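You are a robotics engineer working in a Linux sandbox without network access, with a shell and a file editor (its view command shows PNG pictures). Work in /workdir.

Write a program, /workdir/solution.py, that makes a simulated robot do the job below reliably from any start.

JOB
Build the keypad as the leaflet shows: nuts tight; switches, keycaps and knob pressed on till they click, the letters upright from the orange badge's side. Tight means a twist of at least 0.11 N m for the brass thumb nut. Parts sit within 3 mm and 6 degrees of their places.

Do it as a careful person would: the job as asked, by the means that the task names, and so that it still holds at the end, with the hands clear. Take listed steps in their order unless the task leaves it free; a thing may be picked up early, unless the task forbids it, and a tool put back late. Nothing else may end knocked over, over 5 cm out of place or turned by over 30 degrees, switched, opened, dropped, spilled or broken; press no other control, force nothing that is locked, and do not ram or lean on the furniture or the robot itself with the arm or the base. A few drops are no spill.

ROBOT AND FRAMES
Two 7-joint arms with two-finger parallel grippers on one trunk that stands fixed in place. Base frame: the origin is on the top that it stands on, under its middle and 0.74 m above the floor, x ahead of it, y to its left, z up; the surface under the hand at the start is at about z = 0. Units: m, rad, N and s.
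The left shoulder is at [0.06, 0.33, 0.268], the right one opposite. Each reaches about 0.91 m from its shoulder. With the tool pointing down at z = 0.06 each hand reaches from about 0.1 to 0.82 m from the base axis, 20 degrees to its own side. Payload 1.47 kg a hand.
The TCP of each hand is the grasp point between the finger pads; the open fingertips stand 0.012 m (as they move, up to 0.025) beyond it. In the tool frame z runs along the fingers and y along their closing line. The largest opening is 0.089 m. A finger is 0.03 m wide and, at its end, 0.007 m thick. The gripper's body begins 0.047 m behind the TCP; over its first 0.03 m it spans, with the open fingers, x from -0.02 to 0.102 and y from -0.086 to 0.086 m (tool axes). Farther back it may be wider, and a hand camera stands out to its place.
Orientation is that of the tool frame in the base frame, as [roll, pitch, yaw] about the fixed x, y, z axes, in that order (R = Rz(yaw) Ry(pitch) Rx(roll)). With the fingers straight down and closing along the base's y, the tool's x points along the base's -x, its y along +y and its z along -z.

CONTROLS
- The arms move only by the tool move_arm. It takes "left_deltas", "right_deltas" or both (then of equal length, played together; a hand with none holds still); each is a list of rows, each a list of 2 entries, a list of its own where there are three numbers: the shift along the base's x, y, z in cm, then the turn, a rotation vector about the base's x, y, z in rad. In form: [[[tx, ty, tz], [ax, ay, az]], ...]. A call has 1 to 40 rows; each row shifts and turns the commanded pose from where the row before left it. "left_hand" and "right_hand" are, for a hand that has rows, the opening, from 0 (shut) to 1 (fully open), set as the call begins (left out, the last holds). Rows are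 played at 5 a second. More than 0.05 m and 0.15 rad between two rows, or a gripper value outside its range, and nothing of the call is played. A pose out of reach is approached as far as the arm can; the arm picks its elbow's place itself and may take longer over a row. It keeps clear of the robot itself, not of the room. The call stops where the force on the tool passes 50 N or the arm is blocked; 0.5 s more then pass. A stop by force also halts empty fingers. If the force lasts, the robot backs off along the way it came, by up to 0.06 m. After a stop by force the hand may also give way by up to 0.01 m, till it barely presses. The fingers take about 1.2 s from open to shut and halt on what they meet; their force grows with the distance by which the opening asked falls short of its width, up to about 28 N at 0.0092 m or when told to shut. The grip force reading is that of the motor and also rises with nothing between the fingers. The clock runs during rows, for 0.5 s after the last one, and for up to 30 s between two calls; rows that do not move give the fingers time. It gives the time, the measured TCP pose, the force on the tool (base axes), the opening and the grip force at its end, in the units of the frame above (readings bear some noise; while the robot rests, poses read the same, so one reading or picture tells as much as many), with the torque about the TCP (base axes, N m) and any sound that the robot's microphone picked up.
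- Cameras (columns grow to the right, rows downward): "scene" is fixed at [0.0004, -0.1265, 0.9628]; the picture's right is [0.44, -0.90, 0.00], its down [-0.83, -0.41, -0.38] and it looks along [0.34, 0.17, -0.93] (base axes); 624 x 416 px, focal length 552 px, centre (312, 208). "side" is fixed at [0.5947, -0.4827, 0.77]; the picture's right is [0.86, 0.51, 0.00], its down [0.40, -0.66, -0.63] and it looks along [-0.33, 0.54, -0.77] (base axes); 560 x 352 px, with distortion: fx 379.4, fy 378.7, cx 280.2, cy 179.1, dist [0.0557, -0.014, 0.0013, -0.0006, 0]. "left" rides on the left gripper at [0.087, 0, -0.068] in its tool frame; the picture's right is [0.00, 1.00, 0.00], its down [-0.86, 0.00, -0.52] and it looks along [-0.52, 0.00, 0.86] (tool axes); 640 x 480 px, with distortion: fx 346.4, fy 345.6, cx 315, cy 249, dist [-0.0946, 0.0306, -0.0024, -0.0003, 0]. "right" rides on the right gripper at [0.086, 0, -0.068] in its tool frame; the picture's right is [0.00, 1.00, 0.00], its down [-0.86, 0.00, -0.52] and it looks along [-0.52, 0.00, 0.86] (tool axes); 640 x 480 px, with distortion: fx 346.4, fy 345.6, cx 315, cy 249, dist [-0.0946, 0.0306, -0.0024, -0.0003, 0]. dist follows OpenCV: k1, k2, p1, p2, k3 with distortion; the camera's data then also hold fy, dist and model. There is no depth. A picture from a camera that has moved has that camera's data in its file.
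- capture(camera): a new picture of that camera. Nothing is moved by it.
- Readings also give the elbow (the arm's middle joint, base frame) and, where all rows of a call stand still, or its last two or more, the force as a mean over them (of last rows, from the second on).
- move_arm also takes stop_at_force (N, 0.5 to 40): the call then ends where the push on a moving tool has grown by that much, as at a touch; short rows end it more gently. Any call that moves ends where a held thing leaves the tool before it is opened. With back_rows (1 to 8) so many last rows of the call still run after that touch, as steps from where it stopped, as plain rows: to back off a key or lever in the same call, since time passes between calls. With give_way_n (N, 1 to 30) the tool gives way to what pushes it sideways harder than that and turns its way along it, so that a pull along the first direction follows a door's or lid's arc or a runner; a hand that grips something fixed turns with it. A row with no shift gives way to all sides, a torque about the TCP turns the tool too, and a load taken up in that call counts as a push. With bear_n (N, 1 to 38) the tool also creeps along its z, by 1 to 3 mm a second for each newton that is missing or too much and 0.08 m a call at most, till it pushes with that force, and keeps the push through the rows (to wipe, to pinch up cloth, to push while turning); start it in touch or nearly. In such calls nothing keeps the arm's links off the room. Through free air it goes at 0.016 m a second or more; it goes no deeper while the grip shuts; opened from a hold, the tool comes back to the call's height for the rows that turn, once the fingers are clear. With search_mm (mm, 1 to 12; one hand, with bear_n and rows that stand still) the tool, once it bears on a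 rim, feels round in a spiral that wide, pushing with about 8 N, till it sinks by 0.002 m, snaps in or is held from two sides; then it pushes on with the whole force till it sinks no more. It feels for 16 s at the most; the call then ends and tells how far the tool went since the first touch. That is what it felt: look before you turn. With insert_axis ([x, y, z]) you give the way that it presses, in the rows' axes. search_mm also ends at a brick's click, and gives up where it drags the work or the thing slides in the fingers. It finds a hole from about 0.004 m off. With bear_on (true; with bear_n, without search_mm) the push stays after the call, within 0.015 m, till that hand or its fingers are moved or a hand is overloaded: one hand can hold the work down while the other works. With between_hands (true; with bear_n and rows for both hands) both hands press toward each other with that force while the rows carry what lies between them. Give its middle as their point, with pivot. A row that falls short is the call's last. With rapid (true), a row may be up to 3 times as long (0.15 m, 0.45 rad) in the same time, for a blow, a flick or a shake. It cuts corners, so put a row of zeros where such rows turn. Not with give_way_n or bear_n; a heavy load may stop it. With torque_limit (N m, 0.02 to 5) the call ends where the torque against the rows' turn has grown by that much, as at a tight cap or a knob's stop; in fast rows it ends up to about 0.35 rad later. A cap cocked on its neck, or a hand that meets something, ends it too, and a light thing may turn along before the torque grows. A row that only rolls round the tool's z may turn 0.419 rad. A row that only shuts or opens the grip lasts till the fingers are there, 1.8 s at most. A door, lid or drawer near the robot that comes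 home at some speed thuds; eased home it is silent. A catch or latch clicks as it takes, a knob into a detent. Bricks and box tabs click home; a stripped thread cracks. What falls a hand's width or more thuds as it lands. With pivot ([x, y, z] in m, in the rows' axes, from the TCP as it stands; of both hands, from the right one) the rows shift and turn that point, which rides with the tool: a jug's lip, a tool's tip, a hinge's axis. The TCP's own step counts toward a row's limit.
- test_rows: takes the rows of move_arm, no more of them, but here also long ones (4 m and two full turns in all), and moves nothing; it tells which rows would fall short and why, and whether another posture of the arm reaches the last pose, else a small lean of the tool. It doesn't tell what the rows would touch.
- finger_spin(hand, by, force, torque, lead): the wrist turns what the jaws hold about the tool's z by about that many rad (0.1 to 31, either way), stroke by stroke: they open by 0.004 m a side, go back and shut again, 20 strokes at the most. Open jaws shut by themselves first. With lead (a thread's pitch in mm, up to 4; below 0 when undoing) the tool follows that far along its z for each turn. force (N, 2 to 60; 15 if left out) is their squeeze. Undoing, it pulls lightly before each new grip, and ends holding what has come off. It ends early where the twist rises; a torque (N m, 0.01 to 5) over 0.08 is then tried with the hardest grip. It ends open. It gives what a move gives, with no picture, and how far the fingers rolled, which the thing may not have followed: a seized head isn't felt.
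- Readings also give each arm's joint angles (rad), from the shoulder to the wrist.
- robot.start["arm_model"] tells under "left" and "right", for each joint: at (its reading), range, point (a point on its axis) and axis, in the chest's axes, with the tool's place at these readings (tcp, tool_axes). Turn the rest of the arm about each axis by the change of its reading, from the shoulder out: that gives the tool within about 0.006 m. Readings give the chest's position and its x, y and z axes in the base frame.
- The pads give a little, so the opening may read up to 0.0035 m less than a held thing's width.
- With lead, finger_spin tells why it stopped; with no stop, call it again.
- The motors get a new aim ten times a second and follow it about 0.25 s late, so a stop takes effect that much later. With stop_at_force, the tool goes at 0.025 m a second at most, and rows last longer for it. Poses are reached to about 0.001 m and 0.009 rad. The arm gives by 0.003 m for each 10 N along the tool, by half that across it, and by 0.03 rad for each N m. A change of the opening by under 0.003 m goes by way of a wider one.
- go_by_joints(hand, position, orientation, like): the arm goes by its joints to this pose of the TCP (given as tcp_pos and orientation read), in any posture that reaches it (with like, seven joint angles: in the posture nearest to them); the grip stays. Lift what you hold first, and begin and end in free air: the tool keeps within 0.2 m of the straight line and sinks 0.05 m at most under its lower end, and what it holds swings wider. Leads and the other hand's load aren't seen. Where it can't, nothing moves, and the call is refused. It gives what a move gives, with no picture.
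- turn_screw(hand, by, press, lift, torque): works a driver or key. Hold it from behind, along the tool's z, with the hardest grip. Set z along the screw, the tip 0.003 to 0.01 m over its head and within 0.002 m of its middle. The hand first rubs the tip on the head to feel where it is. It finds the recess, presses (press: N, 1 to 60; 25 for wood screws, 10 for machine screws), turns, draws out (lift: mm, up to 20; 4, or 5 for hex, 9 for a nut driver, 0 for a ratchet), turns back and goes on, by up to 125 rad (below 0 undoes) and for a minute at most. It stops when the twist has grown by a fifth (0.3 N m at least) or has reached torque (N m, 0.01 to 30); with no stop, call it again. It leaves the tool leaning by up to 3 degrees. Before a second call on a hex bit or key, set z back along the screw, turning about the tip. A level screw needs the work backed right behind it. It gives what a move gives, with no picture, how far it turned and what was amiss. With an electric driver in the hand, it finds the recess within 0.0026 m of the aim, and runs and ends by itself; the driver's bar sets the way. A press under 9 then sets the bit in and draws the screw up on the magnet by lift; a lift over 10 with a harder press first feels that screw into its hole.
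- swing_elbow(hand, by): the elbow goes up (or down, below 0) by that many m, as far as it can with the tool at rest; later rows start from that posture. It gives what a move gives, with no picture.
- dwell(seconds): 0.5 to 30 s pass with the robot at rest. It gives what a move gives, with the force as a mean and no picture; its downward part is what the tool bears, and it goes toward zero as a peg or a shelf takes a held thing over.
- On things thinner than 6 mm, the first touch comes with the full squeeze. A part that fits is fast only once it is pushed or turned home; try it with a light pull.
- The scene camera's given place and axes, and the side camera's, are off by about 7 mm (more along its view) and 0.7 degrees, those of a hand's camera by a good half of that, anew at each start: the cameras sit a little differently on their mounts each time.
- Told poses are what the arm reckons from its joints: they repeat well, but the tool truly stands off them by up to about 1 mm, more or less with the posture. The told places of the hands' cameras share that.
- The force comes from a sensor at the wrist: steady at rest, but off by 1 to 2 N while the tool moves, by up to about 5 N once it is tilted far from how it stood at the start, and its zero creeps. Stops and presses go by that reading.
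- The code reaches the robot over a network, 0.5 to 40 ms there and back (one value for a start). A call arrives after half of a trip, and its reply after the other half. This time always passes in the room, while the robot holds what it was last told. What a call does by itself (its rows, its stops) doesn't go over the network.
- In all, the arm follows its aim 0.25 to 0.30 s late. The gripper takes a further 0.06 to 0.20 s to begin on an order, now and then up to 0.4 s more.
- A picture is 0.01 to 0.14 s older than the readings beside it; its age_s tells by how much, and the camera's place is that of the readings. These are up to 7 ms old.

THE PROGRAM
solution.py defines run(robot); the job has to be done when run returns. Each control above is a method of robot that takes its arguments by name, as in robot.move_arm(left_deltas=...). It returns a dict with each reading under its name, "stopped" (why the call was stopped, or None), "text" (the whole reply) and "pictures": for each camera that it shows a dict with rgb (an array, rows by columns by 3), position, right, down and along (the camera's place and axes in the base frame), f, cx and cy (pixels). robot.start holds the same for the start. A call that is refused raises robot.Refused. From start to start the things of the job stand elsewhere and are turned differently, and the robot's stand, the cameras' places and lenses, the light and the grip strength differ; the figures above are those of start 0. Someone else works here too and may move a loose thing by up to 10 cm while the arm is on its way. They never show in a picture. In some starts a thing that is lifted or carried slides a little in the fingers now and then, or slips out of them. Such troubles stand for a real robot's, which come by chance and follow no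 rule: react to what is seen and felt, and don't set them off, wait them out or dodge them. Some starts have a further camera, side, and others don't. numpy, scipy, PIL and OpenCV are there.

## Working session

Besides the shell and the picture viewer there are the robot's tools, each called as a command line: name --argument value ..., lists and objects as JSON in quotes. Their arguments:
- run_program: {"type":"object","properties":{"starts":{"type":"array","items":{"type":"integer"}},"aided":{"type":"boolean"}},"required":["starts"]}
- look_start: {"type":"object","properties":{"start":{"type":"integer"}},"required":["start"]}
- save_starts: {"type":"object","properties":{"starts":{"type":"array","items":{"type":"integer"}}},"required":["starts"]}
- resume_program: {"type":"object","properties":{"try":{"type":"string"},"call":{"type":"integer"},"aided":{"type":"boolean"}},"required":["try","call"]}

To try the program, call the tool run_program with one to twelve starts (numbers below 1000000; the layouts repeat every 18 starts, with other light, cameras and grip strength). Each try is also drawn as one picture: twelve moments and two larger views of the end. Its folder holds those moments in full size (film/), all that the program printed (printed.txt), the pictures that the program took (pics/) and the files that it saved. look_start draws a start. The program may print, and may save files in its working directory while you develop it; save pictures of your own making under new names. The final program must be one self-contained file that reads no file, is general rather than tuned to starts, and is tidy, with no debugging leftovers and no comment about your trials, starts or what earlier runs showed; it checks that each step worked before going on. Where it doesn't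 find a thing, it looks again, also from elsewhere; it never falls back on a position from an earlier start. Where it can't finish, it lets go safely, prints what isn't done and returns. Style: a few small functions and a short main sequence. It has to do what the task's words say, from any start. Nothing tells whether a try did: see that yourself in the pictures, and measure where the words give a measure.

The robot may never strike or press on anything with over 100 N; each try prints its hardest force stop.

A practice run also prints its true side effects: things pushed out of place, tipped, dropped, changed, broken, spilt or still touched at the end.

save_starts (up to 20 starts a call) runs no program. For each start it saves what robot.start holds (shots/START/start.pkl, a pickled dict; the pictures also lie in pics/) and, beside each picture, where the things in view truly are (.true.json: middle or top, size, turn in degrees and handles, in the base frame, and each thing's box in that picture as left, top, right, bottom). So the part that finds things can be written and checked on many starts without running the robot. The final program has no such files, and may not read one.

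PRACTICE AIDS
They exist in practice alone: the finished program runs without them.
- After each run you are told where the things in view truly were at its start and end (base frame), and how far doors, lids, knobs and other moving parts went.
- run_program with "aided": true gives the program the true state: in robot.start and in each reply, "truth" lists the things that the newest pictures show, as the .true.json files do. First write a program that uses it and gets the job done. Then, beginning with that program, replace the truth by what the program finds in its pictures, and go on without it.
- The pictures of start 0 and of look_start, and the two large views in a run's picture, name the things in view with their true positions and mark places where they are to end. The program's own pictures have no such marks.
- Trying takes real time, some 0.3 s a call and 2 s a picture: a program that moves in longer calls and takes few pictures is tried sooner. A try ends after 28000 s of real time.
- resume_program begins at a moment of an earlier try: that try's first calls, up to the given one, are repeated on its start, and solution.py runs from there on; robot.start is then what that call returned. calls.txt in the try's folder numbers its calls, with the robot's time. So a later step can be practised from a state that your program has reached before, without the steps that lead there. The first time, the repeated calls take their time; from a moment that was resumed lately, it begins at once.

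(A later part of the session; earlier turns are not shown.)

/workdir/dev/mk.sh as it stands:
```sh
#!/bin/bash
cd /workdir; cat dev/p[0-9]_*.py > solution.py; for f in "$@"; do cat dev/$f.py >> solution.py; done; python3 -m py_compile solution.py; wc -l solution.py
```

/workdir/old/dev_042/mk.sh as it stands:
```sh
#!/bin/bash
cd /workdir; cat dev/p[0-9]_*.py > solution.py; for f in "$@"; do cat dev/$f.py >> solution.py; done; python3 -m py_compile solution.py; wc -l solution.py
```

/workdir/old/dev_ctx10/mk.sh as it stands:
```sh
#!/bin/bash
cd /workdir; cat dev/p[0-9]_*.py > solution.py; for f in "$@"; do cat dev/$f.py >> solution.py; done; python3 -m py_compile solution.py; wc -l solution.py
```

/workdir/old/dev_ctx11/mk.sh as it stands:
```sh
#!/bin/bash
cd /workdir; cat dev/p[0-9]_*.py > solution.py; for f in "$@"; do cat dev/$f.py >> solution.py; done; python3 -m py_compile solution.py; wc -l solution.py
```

```bash
cd /workdir; dev/mk.sh; cmp solution.py old/solution_042_clean.py && echo same; sed -n 1,420p solution.py
```

```text
1599 solution.py
same
"""Builds the shortcut keypad: foam, circuit board, plate, nuts, switches, keycaps and knob."""
import re
from functools import cached_property, lru_cache
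from itertools import product

import cv2
import numpy as np
from numpy.linalg import inv, norm
from scipy.spatial import ConvexHull
from scipy.spatial.transform import Rotation

MM, DEG = 0.001, np.pi / 180
X, Y, Z = np.eye(3)


class Trouble(Exception):
    """A step did not work out."""


# ------------------------------------------------------------------ poses (most take whole stacks)

def pose(at=(0, 0, 0), turn=(0, 0, 0)):
    """A 4x4 pose from a place and a rotation vector."""
    at, turn = np.broadcast_arrays(np.asarray(at, float), np.asarray(turn, float))
    T = np.zeros(at.shape[:-1] + (4, 4))
    T[..., :3, :3] = Rotation.from_rotvec(turn.reshape(-1, 3).copy()).as_matrix().reshape(at.shape + (3,))
    T[..., :3, 3], T[..., 3, 3] = at, 1
    return T


def along(axis, length):
    return pose(np.multiply.outer(length, axis))


def about(axis, angle):
    return pose(turn=np.multiply.outer(angle, axis))


def with_axes(at, axes):
    return pose(at, Rotation.from_matrix(np.transpose(axes)).as_rotvec())


def apply(T, points):
    moved = np.atleast_2d(points) @ np.swapaxes(T[..., :3, :3], -1, -2) + T[..., None, :3, 3]
    return moved if np.ndim(points) > 1 else moved[..., 0, :]


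def turn_between(A, B):
    return Rotation.from_matrix(B[..., :3, :3] @ np.swapaxes(A[..., :3, :3], -1, -2)).as_rotvec()


def tilt(T):
    return np.arccos(np.clip(T[..., 2, 2], -1, 1))


def level(T):
    """The same pose with its z axis set plumb."""
    return pose(T[..., :3, 3]) @ about(Z, np.arctan2(T[..., 1, 0] - T[..., 0, 1], T[..., 0, 0] + T[..., 1, 1]))


def unit(v):
    return v / np.maximum(norm(v, axis=-1, keepdims=True), 1e-12)


def from_line(points, a, b):
    """How far the points are from the stretch between a and b."""
    share = np.clip((points - a) @ (b - a) / ((b - a) @ (b - a)), 0, 1)
    return norm(points - a - share[..., None] * (b - a), axis=-1)


def grid(*axes):
    return np.stack(np.meshgrid(*axes, indexing='ij'), -1).reshape(-1, len(axes))


def turns(count):
    return np.arange(count) * 2 * np.pi / count


DOWN = about(Y, np.pi)


# ------------------------------------------------------------------ shapes (given in mm)

def ring(z, w, d=None, corner=0.0, at=(0, 0)):
    """A rounded rectangle w by d at height z; a circle if d is None."""
    if d is None:
        xy = w / 2 * 1.004 * np.c_[np.cos(turns(24)), np.sin(turns(24))]
    else:
        xy = np.array([(sx * (w / 2 - corner + corner * np.cos(a)), sy * (d / 2 - corner + corner * np.sin(a)))
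                       for sx in (-1, 1) for sy in (-1, 1) for a in np.linspace(0, np.pi / 2, 4)])
    return np.c_[xy + at, np.full(len(xy), z)] * MM


class Solid:
    """A convex body of one paint: the hull of some points."""

    def __init__(self, paint, *points):
        hull = ConvexHull(np.unique(np.vstack(points).round(7), axis=0))
        self.paint, self.corners = paint, hull.points[hull.vertices]
        self.middle, self.half = (hull.max_bound + hull.min_bound) / 2, (hull.max_bound - hull.min_bound) / 2
        self.faces, self.normals = hull.points[hull.simplices], hull.equations[:, :3]
        self.planes = np.unique(hull.equations.round(6), axis=0)
        f, k = np.nonzero(hull.neighbors > np.arange(len(hull.simplices))[:, None])
        sides = np.stack([self.normals[f], self.normals[hull.neighbors[f, k]]], 1)
        ends = np.stack([self.faces[f, (k + 1) % 3], self.faces[f, (k + 2) % 3]], 1)
        bend = (sides[:, 0] * sides[:, 1]).sum(1)
        self.sides, self.ends, self.sharp = sides[bend < 0.9999], ends[bend < 0.9999], bend[bend < 0.9999] < 0.8

    def edges(self, eye):
        """Points and directions along the outline and the creases that face the eye."""
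        step = np.clip(self.half.max() / 11, 0.5 * MM, 3 * MM)
        facing = np.einsum('ijk,ik->ij', self.sides, eye - self.ends[:, 0]) > 0
        ends = self.ends[(facing.sum(1) == 1) | (facing.all(1) & self.sharp)]
        run = ends[:, 1] - ends[:, 0]
        length = norm(run, axis=1)
        total = np.cumsum(length)
        marks = np.arange(step / 2, length.sum(), step)
        i = np.searchsorted(total, marks).clip(max=len(total) - 1)
        return np.c_[ends[i, 1] - run[i] * ((total[i] - marks) / length[i])[:, None], unit(run[i])]

    def surface(self, step):
        """Points all over the faces, about a step apart, and their normals."""
        a, sides = self.faces[:, 0], self.faces[:, 1:] - self.faces[:, :1]
        total = np.cumsum(norm(np.cross(sides[:, 0], sides[:, 1]), axis=1) / 2) / step ** 2
        marks = np.arange(0.5, total[-1])
        i, uv = np.searchsorted(total, marks), np.outer(marks, [0.7549, 0.5698]) % 1
        uv = np.where(uv.sum(1, keepdims=True) > 1, 1 - uv, uv)
        return a[i] + np.einsum('ij,ijk->ik', uv, sides[i]), self.normals[i]

    @cached_property
    def skin(self):
        return np.vstack([self.corners, self.surface(self.half.max() / 5)[0]])

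    def distance(self, points, within):
        """At least how far the points lie outside the body; worked out closely only within that reach."""
        out = np.abs(points - self.middle) - self.half
        out = norm(np.maximum(out, 0), axis=-1) + np.minimum(out.max(-1), 0)
        near = out < within
        out[near] = np.maximum(out[near], (points[near] @ self.planes[:, :3].T + self.planes[:, 3]).max(-1))
        return out

    def hides(self, eye, points, margin):
        """Which points lie behind or inside the body, grown by the margin."""
        n, c = self.planes[:, :3], self.planes[:, 3] - margin
        start = eye @ n.T + c
        rate = points @ n.T + c - start
        t = -start / np.where(np.abs(rate) < 1e-12, 1e-12, rate)
        return np.where(rate < 0, t, 0).max(-1) < np.minimum(np.where(rate >= 0, t, 1).min(-1), 1)


class Shape:
    """Solids that move as one."""

    def __init__(self, *solids):
        self.solids, self.bodies = solids, [solid for solid in solids if solid.paint != 'hole']
        self.skin = np.vstack([solid.skin for solid in self.bodies])
        self.hull = Solid(None, *(solid.corners for solid in solids))
        self.middle, self.half = self.hull.middle, self.hull.half

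    def joined(self, other, T):
        return Shape(*self.solids, *(Solid(solid.paint, apply(T, solid.corners)) for solid in other.solids))

    def hides(self, eye, points, margin):
        hidden = self.hull.hides(eye, points, margin)
        if hidden.any():
            hidden[hidden] = np.any([solid.hides(eye, points[hidden], margin) for solid in self.bodies], 0)
        return hidden

    @lru_cache(None)
    def speckles(self, count):
        """About so many points on the outer faces, with their normals, by paint. Upright steel only mirrors."""
        step, found = np.sqrt(sum(ConvexHull(solid.corners).area for solid in self.bodies) / count), {}
        for solid in self.bodies:
            points, normals = solid.surface(step)
            gaps = [other.distance(points + out * normals, MM) for other in self.solids for out in (0.03 * MM, 1.2 * MM)]
            shown = (np.min(gaps, 0) > 0) & ((solid.paint != 'steel') | (np.abs(normals[:, 2]) > 0.9))
            found.setdefault(solid.paint, []).extend(np.c_[points, normals][shown])
        return {paint: np.float32(rows) for paint, rows in found.items() if rows}


class Thing:
    """Something in the room, where it was last seen, and whether a close look has borne that out."""

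    def __init__(self, kind, T, shape=None):
        self.kind, self.pose, self.shape, self.sure = kind, T, shape or SHAPES[kind], False

    @property
    def centre(self):
        return apply(self.pose, self.shape.middle)

    def covers(self, points, margin=0.0):
        """Which of the points lie over or under the thing."""
        return (np.abs(apply(inv(self.pose), points))[..., :2] < self.shape.half[:2] + margin).all(-1)


def prism(paint, z0, z1, *outline, **where):
    return Solid(paint, ring(z0, *outline, **where), ring(z1, *outline, **where))


def mark(paint, z, *outline, **where):
    """A hole or an inlay in a face at height z."""
    return prism(paint, z - 0.04, z + 0.04, *outline, **where)


def strip(paint, thickness, *fittings):
    return Shape(prism(paint, 0, thickness, 196, 42, 3), *(mark('hole', thickness, 5.5, at=at) for at in STUDS), *fittings)


def keycap(paint):
    return Shape(Solid(paint, ring(0, 18, 18, 1.3), ring(8.5, 17.5, 17.5, 1.6), ring(12, 15.2, 15.2, 1.7)),
                 mark('hole', 0, 5.8, 5.8))


def finger_plate(y0, y1, y1_behind, width, z0, z1, corner):
    pad = ring(y0, width, z0 - z1, corner, at=(0, (z0 + z1) / 2))[:, [0, 2, 1]]
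    back = pad.copy()
    back[:, 1] = np.interp(pad[:, 2] / MM, [z1, z0], [y1_behind, y1]) * MM
    return Solid('robot', pad, back)


# A thing's origin is in the middle of its underside; x is the reading direction and y points away from the badge.
STUDS, KEYS, SHAFT = [(-87, 7), (87, 7)], [(-58 + 21 * i, 0) for i in range(5)], (55, 0)
CAPS = ['red', 'green', 'yellow', 'blue', 'white']
SHAPES = {
    'base': Shape(prism('steel', 0, 10.8, 199.6, 51.4, 4),
                  *(Solid('steel', ring(11, 4.8, at=at), ring(25.5, 4.8, at=at), ring(26.6, 3, at=at)) for at in STUDS)),
    'foam': strip('foam', 3),
    'circuit': strip('green', 1.6, prism('steel', 1.6, 5.8, 12, 12, at=SHAFT), prism('steel', 5.8, 19, 6, at=SHAFT)),
    'plate': strip('purple', 5, *(mark('hole', 5, 14, 14, at=at) for at in KEYS), mark('hole', 5, 14.7, 14.7, at=SHAFT)),
    'nut': Shape(prism('brass', 0, 3, 12.5), Solid('brass', ring(3, 17.7), ring(9.8, 17.7), ring(10.6, 16)),
                 mark('hole', 10.6, 5.6), mark('hole', 0, 5.6)),
    'switch': Shape(prism('black', 0, 4.5, 13.7, 13.7), prism('black', 4.5, 4.8, 14.7, 14.7),
                    Solid('white', ring(4.8, 14.7, 14.7, 1), ring(9.9, 13.8, 13.8, 1), ring(10.7, 12.4, 12.4, 1)),
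                    prism('red', 10.7, 11.2, 6.3, 6.3), prism('red', 11.2, 15.8, 3.6, 3.6, 1.5)),
    'knob': Shape(Solid('black', ring(0, 19.5), ring(14.3, 19.5), ring(15.8, 17.4)), mark('steel', 15.8, 16.2),
                  mark('hole', 0, 6.5)),
    **{colour: keycap(colour) for colour in CAPS},
    'board': Shape(prism('wood', 0, 8, 560, 250, 8), *(prism('wood', 8, 17, 6, 26, at=(x, 88)) for x in (-125, -15, 95, 205)),
                   *(prism('wood', 8, 17, 26, 6, at=(-238, y)) for y in (-45, 65))),
    'leaflet': Shape(Solid('paper', ring(0, 422, 200, at=(0, 97)), ring(262, 422, 3, at=(0, 149)))),
    'label': Shape(mark('paper', 0, 70, 14)),
    # The ground that the base and the fingers take up when it is set down.
    'site': Shape(mark('wood', 0, 224, 86)),
    # The robot's camera stand and the columns of its arms, in the base frame.
    'stand': Shape(prism('robot', 0, 45, 102), prism('robot', 45, 92, 72), prism('robot', 90, 106, 190, 58, 6, at=(-22, 0)),
                   Solid('robot', ring(100, 36, at=(-2, 0)), ring(700, 36, at=(-150, 0)))),
    'columns': Shape(*(prism('robot', 0, top, w, at=(60, y)) for y in (-330, 330) for top, w in ((12, 127), (330, 96)))),
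}

# A finger's origin is in the middle of its pad's end, with y pointing outward.
FINGER = Shape(finger_plate(0, 2, 2, 28, -1, -37.1, 0.6), finger_plate(2, 6.7, 8.35, 32.6, 0, -38, 3),
               finger_plate(5, 13.85, 13.95, 16.9, -11.1, -45, 0.3),
               Solid('robot', *[ring(x, 11.9, at=(10.95, -45.4))[:, [2, 0, 1]] for x in (-13.8, 13.8)]))
LINKAGE = Shape(Solid('robot', MM * np.array([(x, y, z) for x in (-15, 15) for y, z in
                                              ((3, -44), (18, -45), (42, -58), (42, -85), (-12, -85))])))
OPEN = 88.9 * MM


def tip_reach(width):
    """How far the fingertips stand beyond the TCP at this opening."""
    return -31.9 * MM + np.sqrt((56.3 * MM) ** 2 - (width / 2 - 8.6 * MM) ** 2)


def finger_poses(width):
    return about(Z, turns(2)) @ pose([0, width / 2, tip_reach(width)])


def balls(points, radius):
    return np.concatenate([points, np.broadcast_to(radius, points.shape[:-1])[..., None]], -1)


@lru_cache(300)
def hand_balls(width):
    """Balls (x, y, z, radius) in the tool frame that cover the hand, with a margin where it is bulky."""
    finger = np.vstack([grid(np.linspace(-14, 14, 7), [0, 7], [-1, -5, -10, -16, -23, -30]), grid(np.linspace(-14, 14, 7), [1, 6.7], [0]),
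                        grid([-16.3, 16.3], [2, 7], [-2, -6, -12, -20, -30]), grid([-8, 0, 8], [14], [-11, -16, -22, -30]),
                        grid([-8, 0, 8], [10], [-5]), grid([-8, 0, 8], [12.5], [-8])]) * MM
    side = width / MM * 0.35 + 40
    body = [balls(grid([0], [-side, side], [-62, -85]), 21), balls(grid([0], [8 - side, side - 8], [-48]), 19),
            balls(grid([0], [-22, 22], [-78, -105, -130]), 39), balls(grid([-40], [-12, 12], [-100]), 25),
            balls(np.array([(90, 0, -80), (88, 0, -95), (60, 0, -115)]), 25), balls(grid([0], [0], [-165, -205, -240]), 53)]
    return np.vstack([balls(apply(finger_poses(width), finger).reshape(-1, 3), 0), np.vstack(body) * MM])


# ---------------------------------------------------------------- pictures

# Each paint's log brightness, warmth and greenness, and how far these may be off.
PAINTS = {
    'mat': [(4.55, -0.38, 0.075), (0.7, 0.15, 0.06)], 'wood': [(4.85, 0.61, 0.1), (0.7, 0.16, 0.06)],
    'red': [(4.35, 1.15, -0.4), (1, 0.65, 0.3)], 'green': [(4.35, -0.2, 0.68), (0.9, 0.5, 0.45)],
    'yellow': [(4.55, 1.65, 0.6), (0.9, 0.7, 0.35)], 'blue': [(4.4, -0.95, -0.01), (0.9, 0.45, 0.1)],
    'white': [(5.3, 0.13, 0.045), (0.85, 0.22, 0.07)], 'black': [(3.3, 0.1, 0.07), (0.8, 0.9, 0.15)],
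    'brass': [(4.7, 0.95, 0.28), (1.2, 0.55, 0.13)], 'steel': [(5.2, 0.13, 0.045), (1, 0.22, 0.07)],
    'foam': [(4.1, 0.08, 0.03), (0.45, 0.2, 0.07)], 'purple': [(4.8, -0.22, -0.35), (0.8, 0.3, 0.2)],
    'orange': [(4.7, 1.4, 0.1), (1.2, 0.6, 0.22)], 'mustard': [(4.3, 1.45, 0.55), (1.3, 0.8, 0.38)],
    'paper': [(5.2, 0.15, 0.05), (0.9, 0.3, 0.1)],
}
GROUNDS = np.float32([PAINTS['mat'][0], PAINTS['wood'][0]])


def sample(image, uv, how=cv2.INTER_LINEAR):
    """The image's values at pixel places of any shape."""
    flat = np.asarray(uv, np.float32).reshape(-1, 2)
    block = np.resize(flat, (len(flat) // 512 + 1, 512, 2))
    values = cv2.remap(image, block, None, how, borderMode=cv2.BORDER_REPLICATE)
    return values.reshape(-1, *image.shape[2:])[:len(flat)].reshape(*np.shape(uv)[:-1], *image.shape[2:])


def tones_of(rgb):
    """Log brightness, warmth and greenness."""
    return np.log(rgb + np.float32(6)) @ np.float32([[1 / 3, 1, -0.5], [1 / 3, 0, 1], [1 / 3, -1, -0.5]])


def colour_cast(rgb):
    """The shift of the tones at which the picture shows the most of both the mat and the wood."""
    casts = np.float32(grid([0], np.arange(-0.7, 0.7, 0.05), np.arange(-0.2, 0.2, 0.025)))
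    off = tones_of(rgb[::10, ::10]).reshape(-1, 1, 1, 3) - GROUNDS[:, None] - casts
    return casts[(np.abs(off) < (1.2, 0.1, 0.04)).all(-1).sum(0).prod(0).argmax()]


def even_tones(rgb, cast):
    """The tones with the light evened out by way of the mat and the wood in view, from a guess at the cast."""
    tones = tones_of(rgb)
    off = tones[::4, ::4] - GROUNDS[:, None, None]
    for gate in ((1, 0.25, 0.08), (1, 0.15, 0.06), (1.3, 0.14, 0.05)):
        weight = np.exp(-(np.square(np.square((off - cast) / gate))).sum(3, keepdims=True)) + 1e-9
        cast = (off * weight).sum((0, 1, 2)) / weight.sum()
    light = np.concatenate([off * weight, weight], 3).sum(0)
    light = cv2.GaussianBlur(light, (0, 0), 3) + 0.05 * cv2.GaussianBlur(light, (0, 0), 12) + 0.005 * light.mean((0, 1))
    return tones - cv2.resize(np.float32(light[..., :3] / light[..., 3:]), rgb.shape[1::-1])


class View:
    """A hand camera's picture, with the pose of the tool that carried the camera."""

    def __init__(self, picture, tool, mount, width, cast=0.0):
        self.rgb, self.cast = picture['rgb'].astype(np.float32), cast
        self.focal = np.array([picture['f'], picture.get('fy', picture['f'])])
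        self.centre = np.array([picture['cx'], picture['cy']])
        self.dist = np.array(picture.get('dist', np.zeros(5)))
        self.camera = tool @ mount
        self.eye = self.camera[:3, 3]
        self.fingers = [Thing('finger', tool @ F, shape) for F in finger_poses(width) for shape in (FINGER, LINKAGE)]
        self.unexplained, self.maps = None, {}

    @cached_property
    def likeness(self):
        """For each paint, how well each pixel matches it, from 0 to 100."""
        tones = cv2.split(even_tones(self.rgb, self.cast))
        misses = {paint: sum(cv2.pow((tone - middle) / half, 6) for tone, middle, half in zip(tones, *box))
                  for paint, box in PAINTS.items()}
        misses['brass'] = np.where(self.rgb[..., 0] > 242, np.minimum(misses['brass'], 0.6), misses['brass'])  # glare
        return {paint: np.int8(100 / (1 + miss)) for paint, miss in misses.items()}

    def explain(self, things):
        """From now on, what these things and the fingers account for is no evidence of anything else."""
        solids = [(solid.paint, apply(thing.pose, solid.skin)) for thing in self.fingers + things for solid in thing.shape.solids]
        masks = {}
        for paint, points in sorted(solids, key=lambda solid: solid[1][:, 2].max()):
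            uv = self.project(points[(points - self.eye) @ self.camera[:3, 2] > 0.02])
            if paint != 'wood' and self.shows(uv, -40).any():
                outline = cv2.convexHull(uv.round().astype(np.int32))
                for under in masks.values() if paint in ('foam', 'green', 'purple') else ():
                    cv2.fillConvexPoly(under, outline, 0)
                paint = 'green' if paint == 'hole' else paint  # the circuit board shows through the plate
                cv2.fillConvexPoly(masks.setdefault(paint, np.zeros(self.rgb.shape[:2], np.uint8)), outline, 1)
        self.unexplained, self.maps = np.ones(self.rgb.shape[:2], bool), {}
        self.unexplained[[0, -1]] = self.unexplained[:, [0, -1]] = False
        for paint, mask in masks.items():
            theirs = True if paint in ('robot', 'paper') else self.likeness[paint] > 15
            self.unexplained &= ~(theirs & (cv2.dilate(mask, np.ones((7, 7))) > 0))

    def pixels(self, points):
        """The flat index of the pixel where each point shows; of one on the border, if it lies outside."""
        u, v = np.moveaxis(self.project(points) + 0.5, -1, 0).astype(np.int32)
        height, width = self.rgb.shape[:2]
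        return v.clip(0, height - 1) * width + u.clip(0, width - 1)

    def evidence(self, paint, pixels):
        """How much these pixels speak for the paint (up to 1) or against it (down to -1)."""
        if paint not in self.maps:
            match = self.likeness[paint] / np.float32(100)
            ground = np.maximum(self.likeness['mat'], self.likeness['wood'] * (paint != 'wood')) / np.float32(100)
            self.maps[paint] = np.int8(100 * self.unexplained * (match * (1 - 0.7 * ground) - (1 - match) * (0.4 + 0.6 * ground)))
        return self.maps[paint].take(pixels) / np.float32(100)

    def project(self, points):
        q = (points - self.eye.astype(points.dtype)) @ self.camera[:3, :3].astype(points.dtype)
        x, y = (np.clip(q[..., k] / np.maximum(q[..., 2], 1e-3), -1.6, 1.6) for k in (0, 1))
        k1, k2, p1, p2, k3 = self.dist.tolist()
        r2 = x * x + y * y
        gain = 1 + r2 * (k1 + r2 * (k2 + r2 * k3))
        return np.stack([x * gain + 2 * p1 * x * y + p2 * (r2 + 2 * x * x),
                         y * gain + p1 * (r2 + 2 * y * y) + 2 * p2 * x * y], -1) * self.focal + self.centre

    def shows(self, uv, border=5):
        return ((uv > border) & (uv < np.array(self.rgb.shape[1::-1]) - 1 - border)).all(-1)

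    def edge_points(self, shape, T, blockers=()):
        """The shape's visible edge points in its own frame, with their pixels and normals there."""
        eye = apply(inv(T), self.eye)
        found = np.vstack([solid.edges(eye) for solid in shape.solids])
        found = found[self.shows(self.project(apply(T, found[:, :3])))]
        found = found[~shape.hides(eye, found[:, :3], -0.02 * MM)]
        for thing in blockers:
            local = inv(thing.pose)
            found = found[~thing.shape.hides(apply(local, self.eye), apply(local @ T, found[:, :3]), 0.7 * MM)]
        uv = self.project(apply(T, found[:, :3]))
        run = unit(self.project(apply(T, found[:, :3] + 0.1 * MM * found[:, 3:])) - uv)
        return found[:, :3], uv, np.c_[run[:, 1], -run[:, 0]]

    def nearest_edges(self, uv, normal, radius):
        """The shift along each normal to the picture's edge there, and how clear that edge is, from 0 to 1."""
        steps = np.arange(-radius - 1, radius + 1.1, 0.5)
        line = uv[:, None] + steps[:, None] * normal[:, None]
        across = np.c_[-normal[:, 1], normal[:, 0]][:, None]
        profile = sum(sample(self.rgb, line + k * across, cv2.INTER_CUBIC) for k in (-1, 0, 1)) / 3
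        slope = norm(profile[:, 2:] - profile[:, :-2], axis=2) / np.sqrt(profile.mean((1, 2)) / 80 + 0.1)[:, None]
        shift, height = best_peak(slope, np.sqrt(slope) * np.exp(-(steps[1:-1] / radius) ** 2))
        return shift, np.clip(height / 12, 0, 1) ** 2
```

```bash
cd /workdir; cat dev/p3_room.py; cat dev/p5_arm.py
```

```text
# ------------------------------------------------------------------ the room

CELL = 2 * MM
TABLE = grid(np.arange(0, 0.62, CELL), np.arange(-0.6, 0.599, CELL), [0]).reshape(-1, 600, 3)


class Room:
    """All that the arms have to keep clear of. The parts that are fitted count as the base's own shape."""

    def __init__(self):
        self.things, self.fitted, self.mistakes = [Thing('stand', pose()), Thing('columns', pose())], [], []
        self.surveyed = False

    def all(self, *kinds):
        return [thing for thing in self.things if thing.kind in kinds]

    def but(self, *things):
        return [thing for thing in self.things if thing not in things]

    @property
    def keypad(self):
        if not self.all('base'):
            raise Trouble('the base is not to be seen')
        return self.all('base')[0]

    def ground(self, points):
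        """The height of the table or the board under the points."""
        return sum(8 * MM * board.covers(points) for board in self.all('board'))

    def litter(self, spot):
        """The loose parts that lie on that thing or right beside it."""
        return [part for part in self.all(*STRIPS, *SMALL) if spot.covers(apply(part.pose, part.shape.skin), 5 * MM).any()]

    def clearance(self, spheres, ignore=(), within=12 * MM):
        """The least gap between each stack of balls and the room, as far as it is under the reach given."""
        points, radii = spheres[..., :3], spheres[..., 3]
        gap = np.minimum.reduce([points[..., 2], 0.6 - np.abs(points[..., 1]), 0.64 - points[..., 0], radii + within]) - radii
        for thing in self.but(*ignore):
            reach = np.abs(thing.pose[:3, :3]) @ thing.shape.half + within
            near = np.logical_and.reduce([np.abs(points[..., k] - thing.centre[k]) < reach[k] + radii for k in range(3)])
            if near.any():
                local, r = apply(inv(thing.pose), points[near]), radii[near]
                gap[near] = np.minimum.reduce([gap[near]] + [s.distance(local, r + within) - r for s in thing.shape.bodies])
        return gap.min(-1, initial=within)

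    def hidden(self, eyes, point):
        """From which of the eyes something tall stands before the point."""
        rays = point + np.linspace(0.25, 1, 12)[:, None] * (eyes - point)[:, None]
        return self.clearance(balls(rays, 9 * MM)) < 0

    def leeway(self, points, things):
        """How far the ground is flat and free of these things around each point."""
        free = np.uint8(cv2.Laplacian(self.ground(TABLE), -1) == 0)
        for thing in things:
            for solid in thing.shape.solids[thing.kind == 'board':]:
                cells = (apply(thing.pose, solid.corners) - TABLE[0, 0])[:, [1, 0]] / CELL
                cv2.fillConvexPoly(free, cv2.convexHull(cells.round().astype(np.int32)), 0)
        return sample(cv2.distanceTransform(free, cv2.DIST_L2, 5), (points - TABLE[0, 0])[..., [1, 0]] / CELL) * CELL


# ------------------------------------------------------------------ arms

class Arm:
    """The kinematics of one arm, for a whole stack of postures at once."""

    def __init__(self, start, side):
        model, chest = start['arm_model'][side], np.array(start['chest position'])
        self.at, self.range = np.array(model['at']), np.array(model['range'])
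        self.points, self.axes = model['point'] + chest, unit(np.array(model['axis']))
        self.tool = with_axes(model['tcp'] + chest, model['tool_axes'])

    def place(self, q):
        """The tool's pose, a point on each joint's axis and that axis."""
        T, points, axes = np.tile(np.eye(4), (len(q), 1, 1)), [], []
        for point, axis, angle in zip(self.points, self.axes, (q - self.at).T):
            points.append(apply(T, point))
            axes.append(T[:, :3, :3] @ axis)
            T = T @ pose(point) @ about(axis, angle) @ pose(-point)
        return T @ self.tool, np.stack(points, 1), np.stack(axes, 1)

    def solve(self, T, swivel=0.0):
        """Postures with the elbow up for these tool poses, and how far each is from a joint's limit."""
        out = T[:, :3, 3] - 0.2 * T[:, :3, 2] - self.points[0]
        q = np.tile([0, 0, swivel, 2.0, 0, 1.14, 0], (len(T), 1))
        q[:, 0] = self.axes[0, 2] * np.arctan2(out[:, 1], out[:, 0])
        now, _, axes = self.place(q)
        q[:, 6] = np.arctan2((np.cross(now[:, :3, 0], T[:, :3, 0]) * axes[:, 6]).sum(1), (now * T)[:, :3, 0].sum(1))
        for _ in range(14):
            now, points, axes = self.place(q)
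            error = np.c_[T[:, :3, 3] - now[:, :3, 3], 0.3 * turn_between(now, T)]
            J = np.concatenate([np.cross(axes, now[:, None, :3, 3] - points), 0.3 * axes], 2)
            J[:, 2] = 0
            step = (J @ np.linalg.solve(J.swapaxes(1, 2) @ J + 1e-4 * np.eye(6), error[..., None]))[..., 0]
            q = q + step / np.maximum(1, np.abs(step).max(1, keepdims=True) / 0.5)
        q[:, [0, 4, 6]] = (q[:, [0, 4, 6]] + np.pi) % (2 * np.pi) - np.pi
        spare = np.minimum(q - self.range[:, 0], self.range[:, 1] - q).min(1)
        return q, np.where(norm(error, axis=1) < MM, spare, -1)

    def balls(self, q):
        """Balls over the elbow, the forearm and the wrist."""
        points = self.place(q)[1]
        forearm = points[:, 3:4] + np.linspace(0, 1, 5)[:, None] * (points[:, 5:6] - points[:, 3:4])
        return balls(forearm, [0.105, 0.08, 0.065, 0.06, 0.06])


# Where the camera is meant to sit on the hand, the joints' margin, the least height for travel, the fingers' play.
MOUNT = with_axes([86.6 * MM, 0, -67.7 * MM], [[0, 1, 0], [-0.856, 0, -0.517], [-0.517, 0, 0.856]])
SPARE, HEADROOM, PLAY = 0.025, 32 * MM, 7 * MM

# Places in free air by way of which the left hand may travel; the right hand mirrors them.
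VIAS = [(0.3, 0.17, 0.2), (0.28, 0.32, 0.3), (0.23, 0.08, 0.15)]


def hand_pose(at, yaw=0.0, lean=0.0):
    """Fingers down; at yaw 0 the camera is on the robot's side, and a lean above 0 raises it."""
    return pose(at) @ about(Z, yaw) @ DOWN @ about(Y, lean)


def backed(T, length=20 * MM):
    return T @ along(Z, -length)


def hover(T):
    """Where the hand waits before it closes in on a pose."""
    return along(Z, 22 * MM) @ backed(T, 28 * MM)


class Hand:
    """One arm with its gripper and camera. Its load sits at the pose 'hold' in the tool frame."""

    def __init__(self, robot, side, room):
        self.robot, self.side, self.room, self.arm = robot, side, room, Arm(robot.start, side)
        self.sign = 1 if side == 'left' else -1
        self.rests = hand_pose([0.27, 0.4 * self.sign, 0.46], turns(8))
        self.reply, self.mount, self.cast, self.other, self.parked = robot.start, MOUNT, 0.0, None, True
        self.aim, self.load, self.hold, self.empty_width = self.tool, None, None, 0.0
        self.clicked, self.shunned = False, []

    def read(self, name):
        return np.array(self.reply[f'{self.side}_{name}'])

    @property
    def tool(self):
        return pose(self.read('tcp_pos'), Rotation.from_euler('xyz', self.read('orientation')).as_rotvec())

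    @property
    def width(self):
        return float(self.read('width'))

    @property
    def stopped(self):
        return self.reply['stopped'] or ''

    def call(self, control, goal=None, **arguments):
        """Works one of the robot's controls, and heeds what is heard and whether the load is lost.
        Tells whether the hand got to its goal."""
        self.reply = control(**arguments)
        arrived = goal is not None and not self.stopped and 'out of reach' not in self.reply['text']
        self.aim = goal if arrived else self.tool
        for sound in re.findall('snap|click|pop', ' '.join(re.findall('heard.*', self.reply['text']))):
            self.clicked = sound != 'pop'
        if self.load and ('left the tool' in self.stopped or self.width < self.empty_width):
            lost, self.load, self.room.surveyed = self.load, None, False
            if lost.kind in LONG:
                lost.pose, lost.sure = self.tool @ self.hold, False
                self.room.things.append(lost)
            raise Trouble(f'the {lost.kind} has slipped out of the fingers')
        return arrived

    def picture(self):
        return self.robot.capture(camera=self.side)['pictures'][self.side]

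    def look(self):
        return View(self.picture(), self.tool, self.mount, self.width, self.cast)

    def line(self, *stops, step=25 * MM, opening=None, **options):
        """Moves straight from pose to pose. Tells whether it got to the last."""
        rows = []
        for start, stop in zip((self.aim, *stops), stops):
            shift, turn = stop[:3, 3] - start[:3, 3], turn_between(start, stop)
            count = int(np.clip(np.ceil(max(norm(shift) / step, norm(turn) / 0.14)), 1, 40 // len(stops)))
            rows += [[(100 * shift / count).tolist(), (turn / count).tolist()]] * count
        if opening is not None:
            options[self.side + '_hand'] = float(np.clip(opening / OPEN, 0, 1))
        return self.call(self.robot.move_arm, None if 'bear_n' in options else stops[-1], **{self.side + '_deltas': rows}, **options)

    def grip(self, opening):
        self.line(self.aim, opening=opening)

    def advance(self, length, force, step=1 * MM):
        """Moves along the fingers, or back, till that force is met. Tells whether it went all the way."""
        return self.line(self.aim @ along(Z, length), step=step, stop_at_force=force)

    def withdraw(self):
        """Draws back. A load that turns out to be stuck is left where it was."""
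        start = self.aim
        self.line(backed(start), hover(start), step=10 * MM, stop_at_force=18 if self.load and self.load.kind == 'base' else 7)
        if self.load and self.stopped:
            self.line(start, step=3 * MM, stop_at_force=15)
            self.release()
            raise Trouble('the part is stuck')

    def settle(self, T, span):
        """Comes down to the pose, over again till the play of the joints is made up for across that span."""
        aim = T
        for _ in range(3):
            self.line(backed(aim, 8 * MM), aim, step=5 * MM)
            miss, turn = T[:3, 3] - self.tool[:3, 3], turn_between(self.tool, T)
            if norm(miss[:2]) + span * abs(turn[2]) < 0.35 * MM:
                break
            aim = pose(aim[:3, 3] + 0.7 * miss, 0.7 * turn) @ pose(-aim[:3, 3]) @ aim

    def release(self):
        """Lets go of the load and draws back."""
        self.grip(min(self.width + PLAY, OPEN))
        self.load.pose = self.tool @ self.hold
        self.room.things.append(self.load)
        self.load = None
        self.withdraw()

    @cached_property
    def barred(self):
        """Stretches along the columns and the parked other arm, and how far the robot keeps this hand from each."""
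        tool, joints, _ = self.other.arm.place(self.other.arm.solve(self.other.rests[:1])[0])
        shoulder, elbow, wrist = joints[0, [0, 3, 5]]
        return [*((top * [1, 1, 0.175], top, 78 * MM) for top in (self.arm.points[0], shoulder)),
                (shoulder, elbow, 143 * MM), (elbow, wrist, 110 * MM), (wrist, tool[0, :3, 3], 110 * MM)]

    def keeps_off(self, T, own):
        """For each pose, whether these balls of the hand stay as far from the robot itself as the robot insists."""
        points = apply(T, own[..., :3])
        return np.all([from_line(points, a, b) > reach + 0.7 * own[..., 3] for a, b, reach in self.barred], (0, -1))

    def reach(self, T):
        return norm((T[..., :3, 3] - self.arm.points[0])[..., :2], axis=-1)

    def strain(self, T):
        """A cost for reaching far, where the arm is less exact, and for poses like those that did not work."""
        likeness = (1 - norm(T[:, :3, 3] - other[:3, 3], axis=1) / 0.06 - norm(turn_between(other, T), axis=1) / 0.6
                    for other in self.shunned)
        return 3 * np.maximum(self.reach(T) - 0.45, 0) + sum(3 * np.maximum(like, 0) for like in likeness)

    def arm_room(self, q):
        return self.room.clearance(self.arm.balls(q), self.room.all('columns'))

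    def margins(self, q):
        """For each posture, the room to spare in travel: about the hand with its load, about the arm, and underneath."""
        own = hand_balls(round(self.width, 3))
        if self.load:
            own = np.vstack([own, balls(apply(self.hold, self.load.shape.skin), 0)])
        points = apply(self.arm.place(q)[0], own[:, :3])
        hand = self.room.clearance(balls(points, np.maximum(own[:, 3], 10 * MM)))
        return np.c_[hand, self.arm_room(q), points[..., 2].min(-1) - HEADROOM]

    def way_to(self, goal):
        """The postures on the shortest way to the goal that keeps clear of the room and, if it can, of the robot."""
        start, own = self.read('joint angles'), hand_balls(round(self.width, 3))
        least = np.minimum(self.margins(start[None]) - MM, 0)
        middle, ways = (start + goal) / 2, [[]]
        for via in self.arm.solve(hand_pose(np.multiply(VIAS, [1, self.sign, 1]), np.pi))[0]:
            ways += [[np.r_[(middle + share * (via - middle))[:6], roll]]
                     for share in (0.3, 1) for roll in (middle[6], start[6], goal[6])]
            ways += [[np.r_[via[:6], start[6]], np.r_[via[:6], goal[6]]]]
        for wary, way in product((True, False), ways):
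            q = np.vstack([np.linspace(a, b, int(np.abs(b - a).max() / 0.05) + 3) for a, b in zip([start, *way], [*way, goal])])
            q = q[np.minimum(np.abs(q - start).max(1), np.abs(q - goal).max(1)) > 0.05]
            if not len(q) or ((self.margins(q) > least).all() and (not wary or self.keeps_off(self.arm.place(q)[0], own).all())):
                return [*way, goal]
        return []

    def travel(self, T):
        """Goes through free air to the pose. Tells whether a way was found."""
        if not self.other.parked:
            self.other.park()
        way = self.way_to(self.arm.solve(T[None])[0][0])
        for posture in way:
            stop = T if posture is way[-1] else self.arm.place(posture[None])[0][0]
            try:
                self.parked = False
                self.call(self.robot.go_by_joints, stop, hand=self.side, position=stop[:3, 3].tolist(), like=posture.tolist(),
                          orientation=Rotation.from_matrix(stop[:3, :3]).as_euler('xyz').tolist())
            except self.robot.Refused:
                self.shunned.append(T)
                return False
            if self.stopped:
                raise Trouble(f'the {self.side} arm was stopped: {self.stopped}')
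        return bool(way)

    def choices(self, poses, costs):
        """A few of the cheapest poses at which the hand can stand, as (cost, index)."""
        q, spare = self.arm.solve(poses)
        costs = costs + self.strain(poses) + 0.1 * norm(q - self.read('joint angles'), axis=1)
        good = np.argsort(costs)
        good = good[((spare > SPARE) & self.keeps_off(poses, hand_balls(round(self.width, 3))))[good]]
        return [(costs[i], i) for i in good[(self.margins(q[good]) > 0).all(1)][:10]] if len(good) else []

    def go(self, poses, costs=0.0):
        """Travels to the best of the poses that can be reached."""
        if not any(self.travel(poses[i]) for _, i in self.choices(poses, costs)):
            raise Trouble(f'the {self.side} arm finds no way to where it is needed')

    def park(self):
        self.go(self.rests)
        self.parked = True

    def crowding(self, poses, shut, loose, part=None, gone=()):
        """A cost for closing in on each pose and drawing back, with the fingers loose and shut on the part,
        once some things are gone: low where there is room, endless where there is none."""
        q, spare = self.arm.solve(np.vstack([poses, hover(poses)]))
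        reached = np.minimum(spare - SPARE, self.arm_room(q)).reshape(2, -1).min(0) > 0
        costs = np.where(reached, self.strain(hover(poses)), np.inf)
        for widths, ignore in ((loose, gone), (shut, [*gone, part])):
            good = np.flatnonzero(costs < np.inf)
            if len(good):
                own = np.array([hand_balls(width) for width in np.broadcast_to(widths, costs.shape)[good].round(3)])[:, None]
                path = np.concatenate([backed(poses[good, None], np.array([0, 2, 4, 10, 20]) * MM), hover(poses[good, None])], 1)
                gaps = self.room.clearance(balls(apply(path, own[..., :3]), own[..., 3]), ignore, within=5 * MM) / MM
                free = (gaps[:, 0] > -0.8) & (gaps[:, 1:].min(1) > 0.8) & (widths is shut or self.keeps_off(path, own).all(1))
                costs[good] += np.where(free, np.maximum(3 - gaps[:, 2:].min(1), 0) / 3, np.inf)
        return costs

    def options(self, poses, shut, loose, costs, part=None):
        """A few of the cheapest poses on which the hand can close in, as (cost, index)."""
        shut, loose, costs = np.broadcast_arrays(shut, loose, costs + 0.1 * norm(turn_between(self.aim, poses), axis=1))
        order, found = np.argsort(costs)[:np.isfinite(costs).sum()][:4000], []
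        for batch in np.split(order, range(100, len(order), 100)):
            if len(batch) and not (len(found) > 5 and costs[batch[0]] > min(found)[0] - 0.2):
                total = costs[batch] + self.crowding(poses[batch], shut[batch], loose[batch], part)
                found += [option for option in zip(total, batch) if option[0] < np.inf]
        return sorted(found)[:8]

    def approach(self, poses, costs):
        """Carries the load to just short of the best of the poses, and gives its index."""
        for _, i in self.options(poses, self.width, self.width + PLAY, costs):
            if self.travel(hover(poses[i])):
                return i
        raise Trouble(f'the {self.side} hand finds no room where it is needed')

    def calibrate(self):
        """Learns from pictures of its own fingers over the table where the camera sits and what cast it has."""
        shots = []
        for opening in (22 * MM, 50 * MM, OPEN):
            self.grip(opening)
            shots.append((self.picture(), self.width))
        mount, share = fit_mount(shots, MOUNT)
        if share < 0.2:
            raise Trouble(f'the {self.side} camera does not show the fingers well')
        self.mount, self.cast = mount, colour_cast(shots[-1][0]['rgb'])
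```

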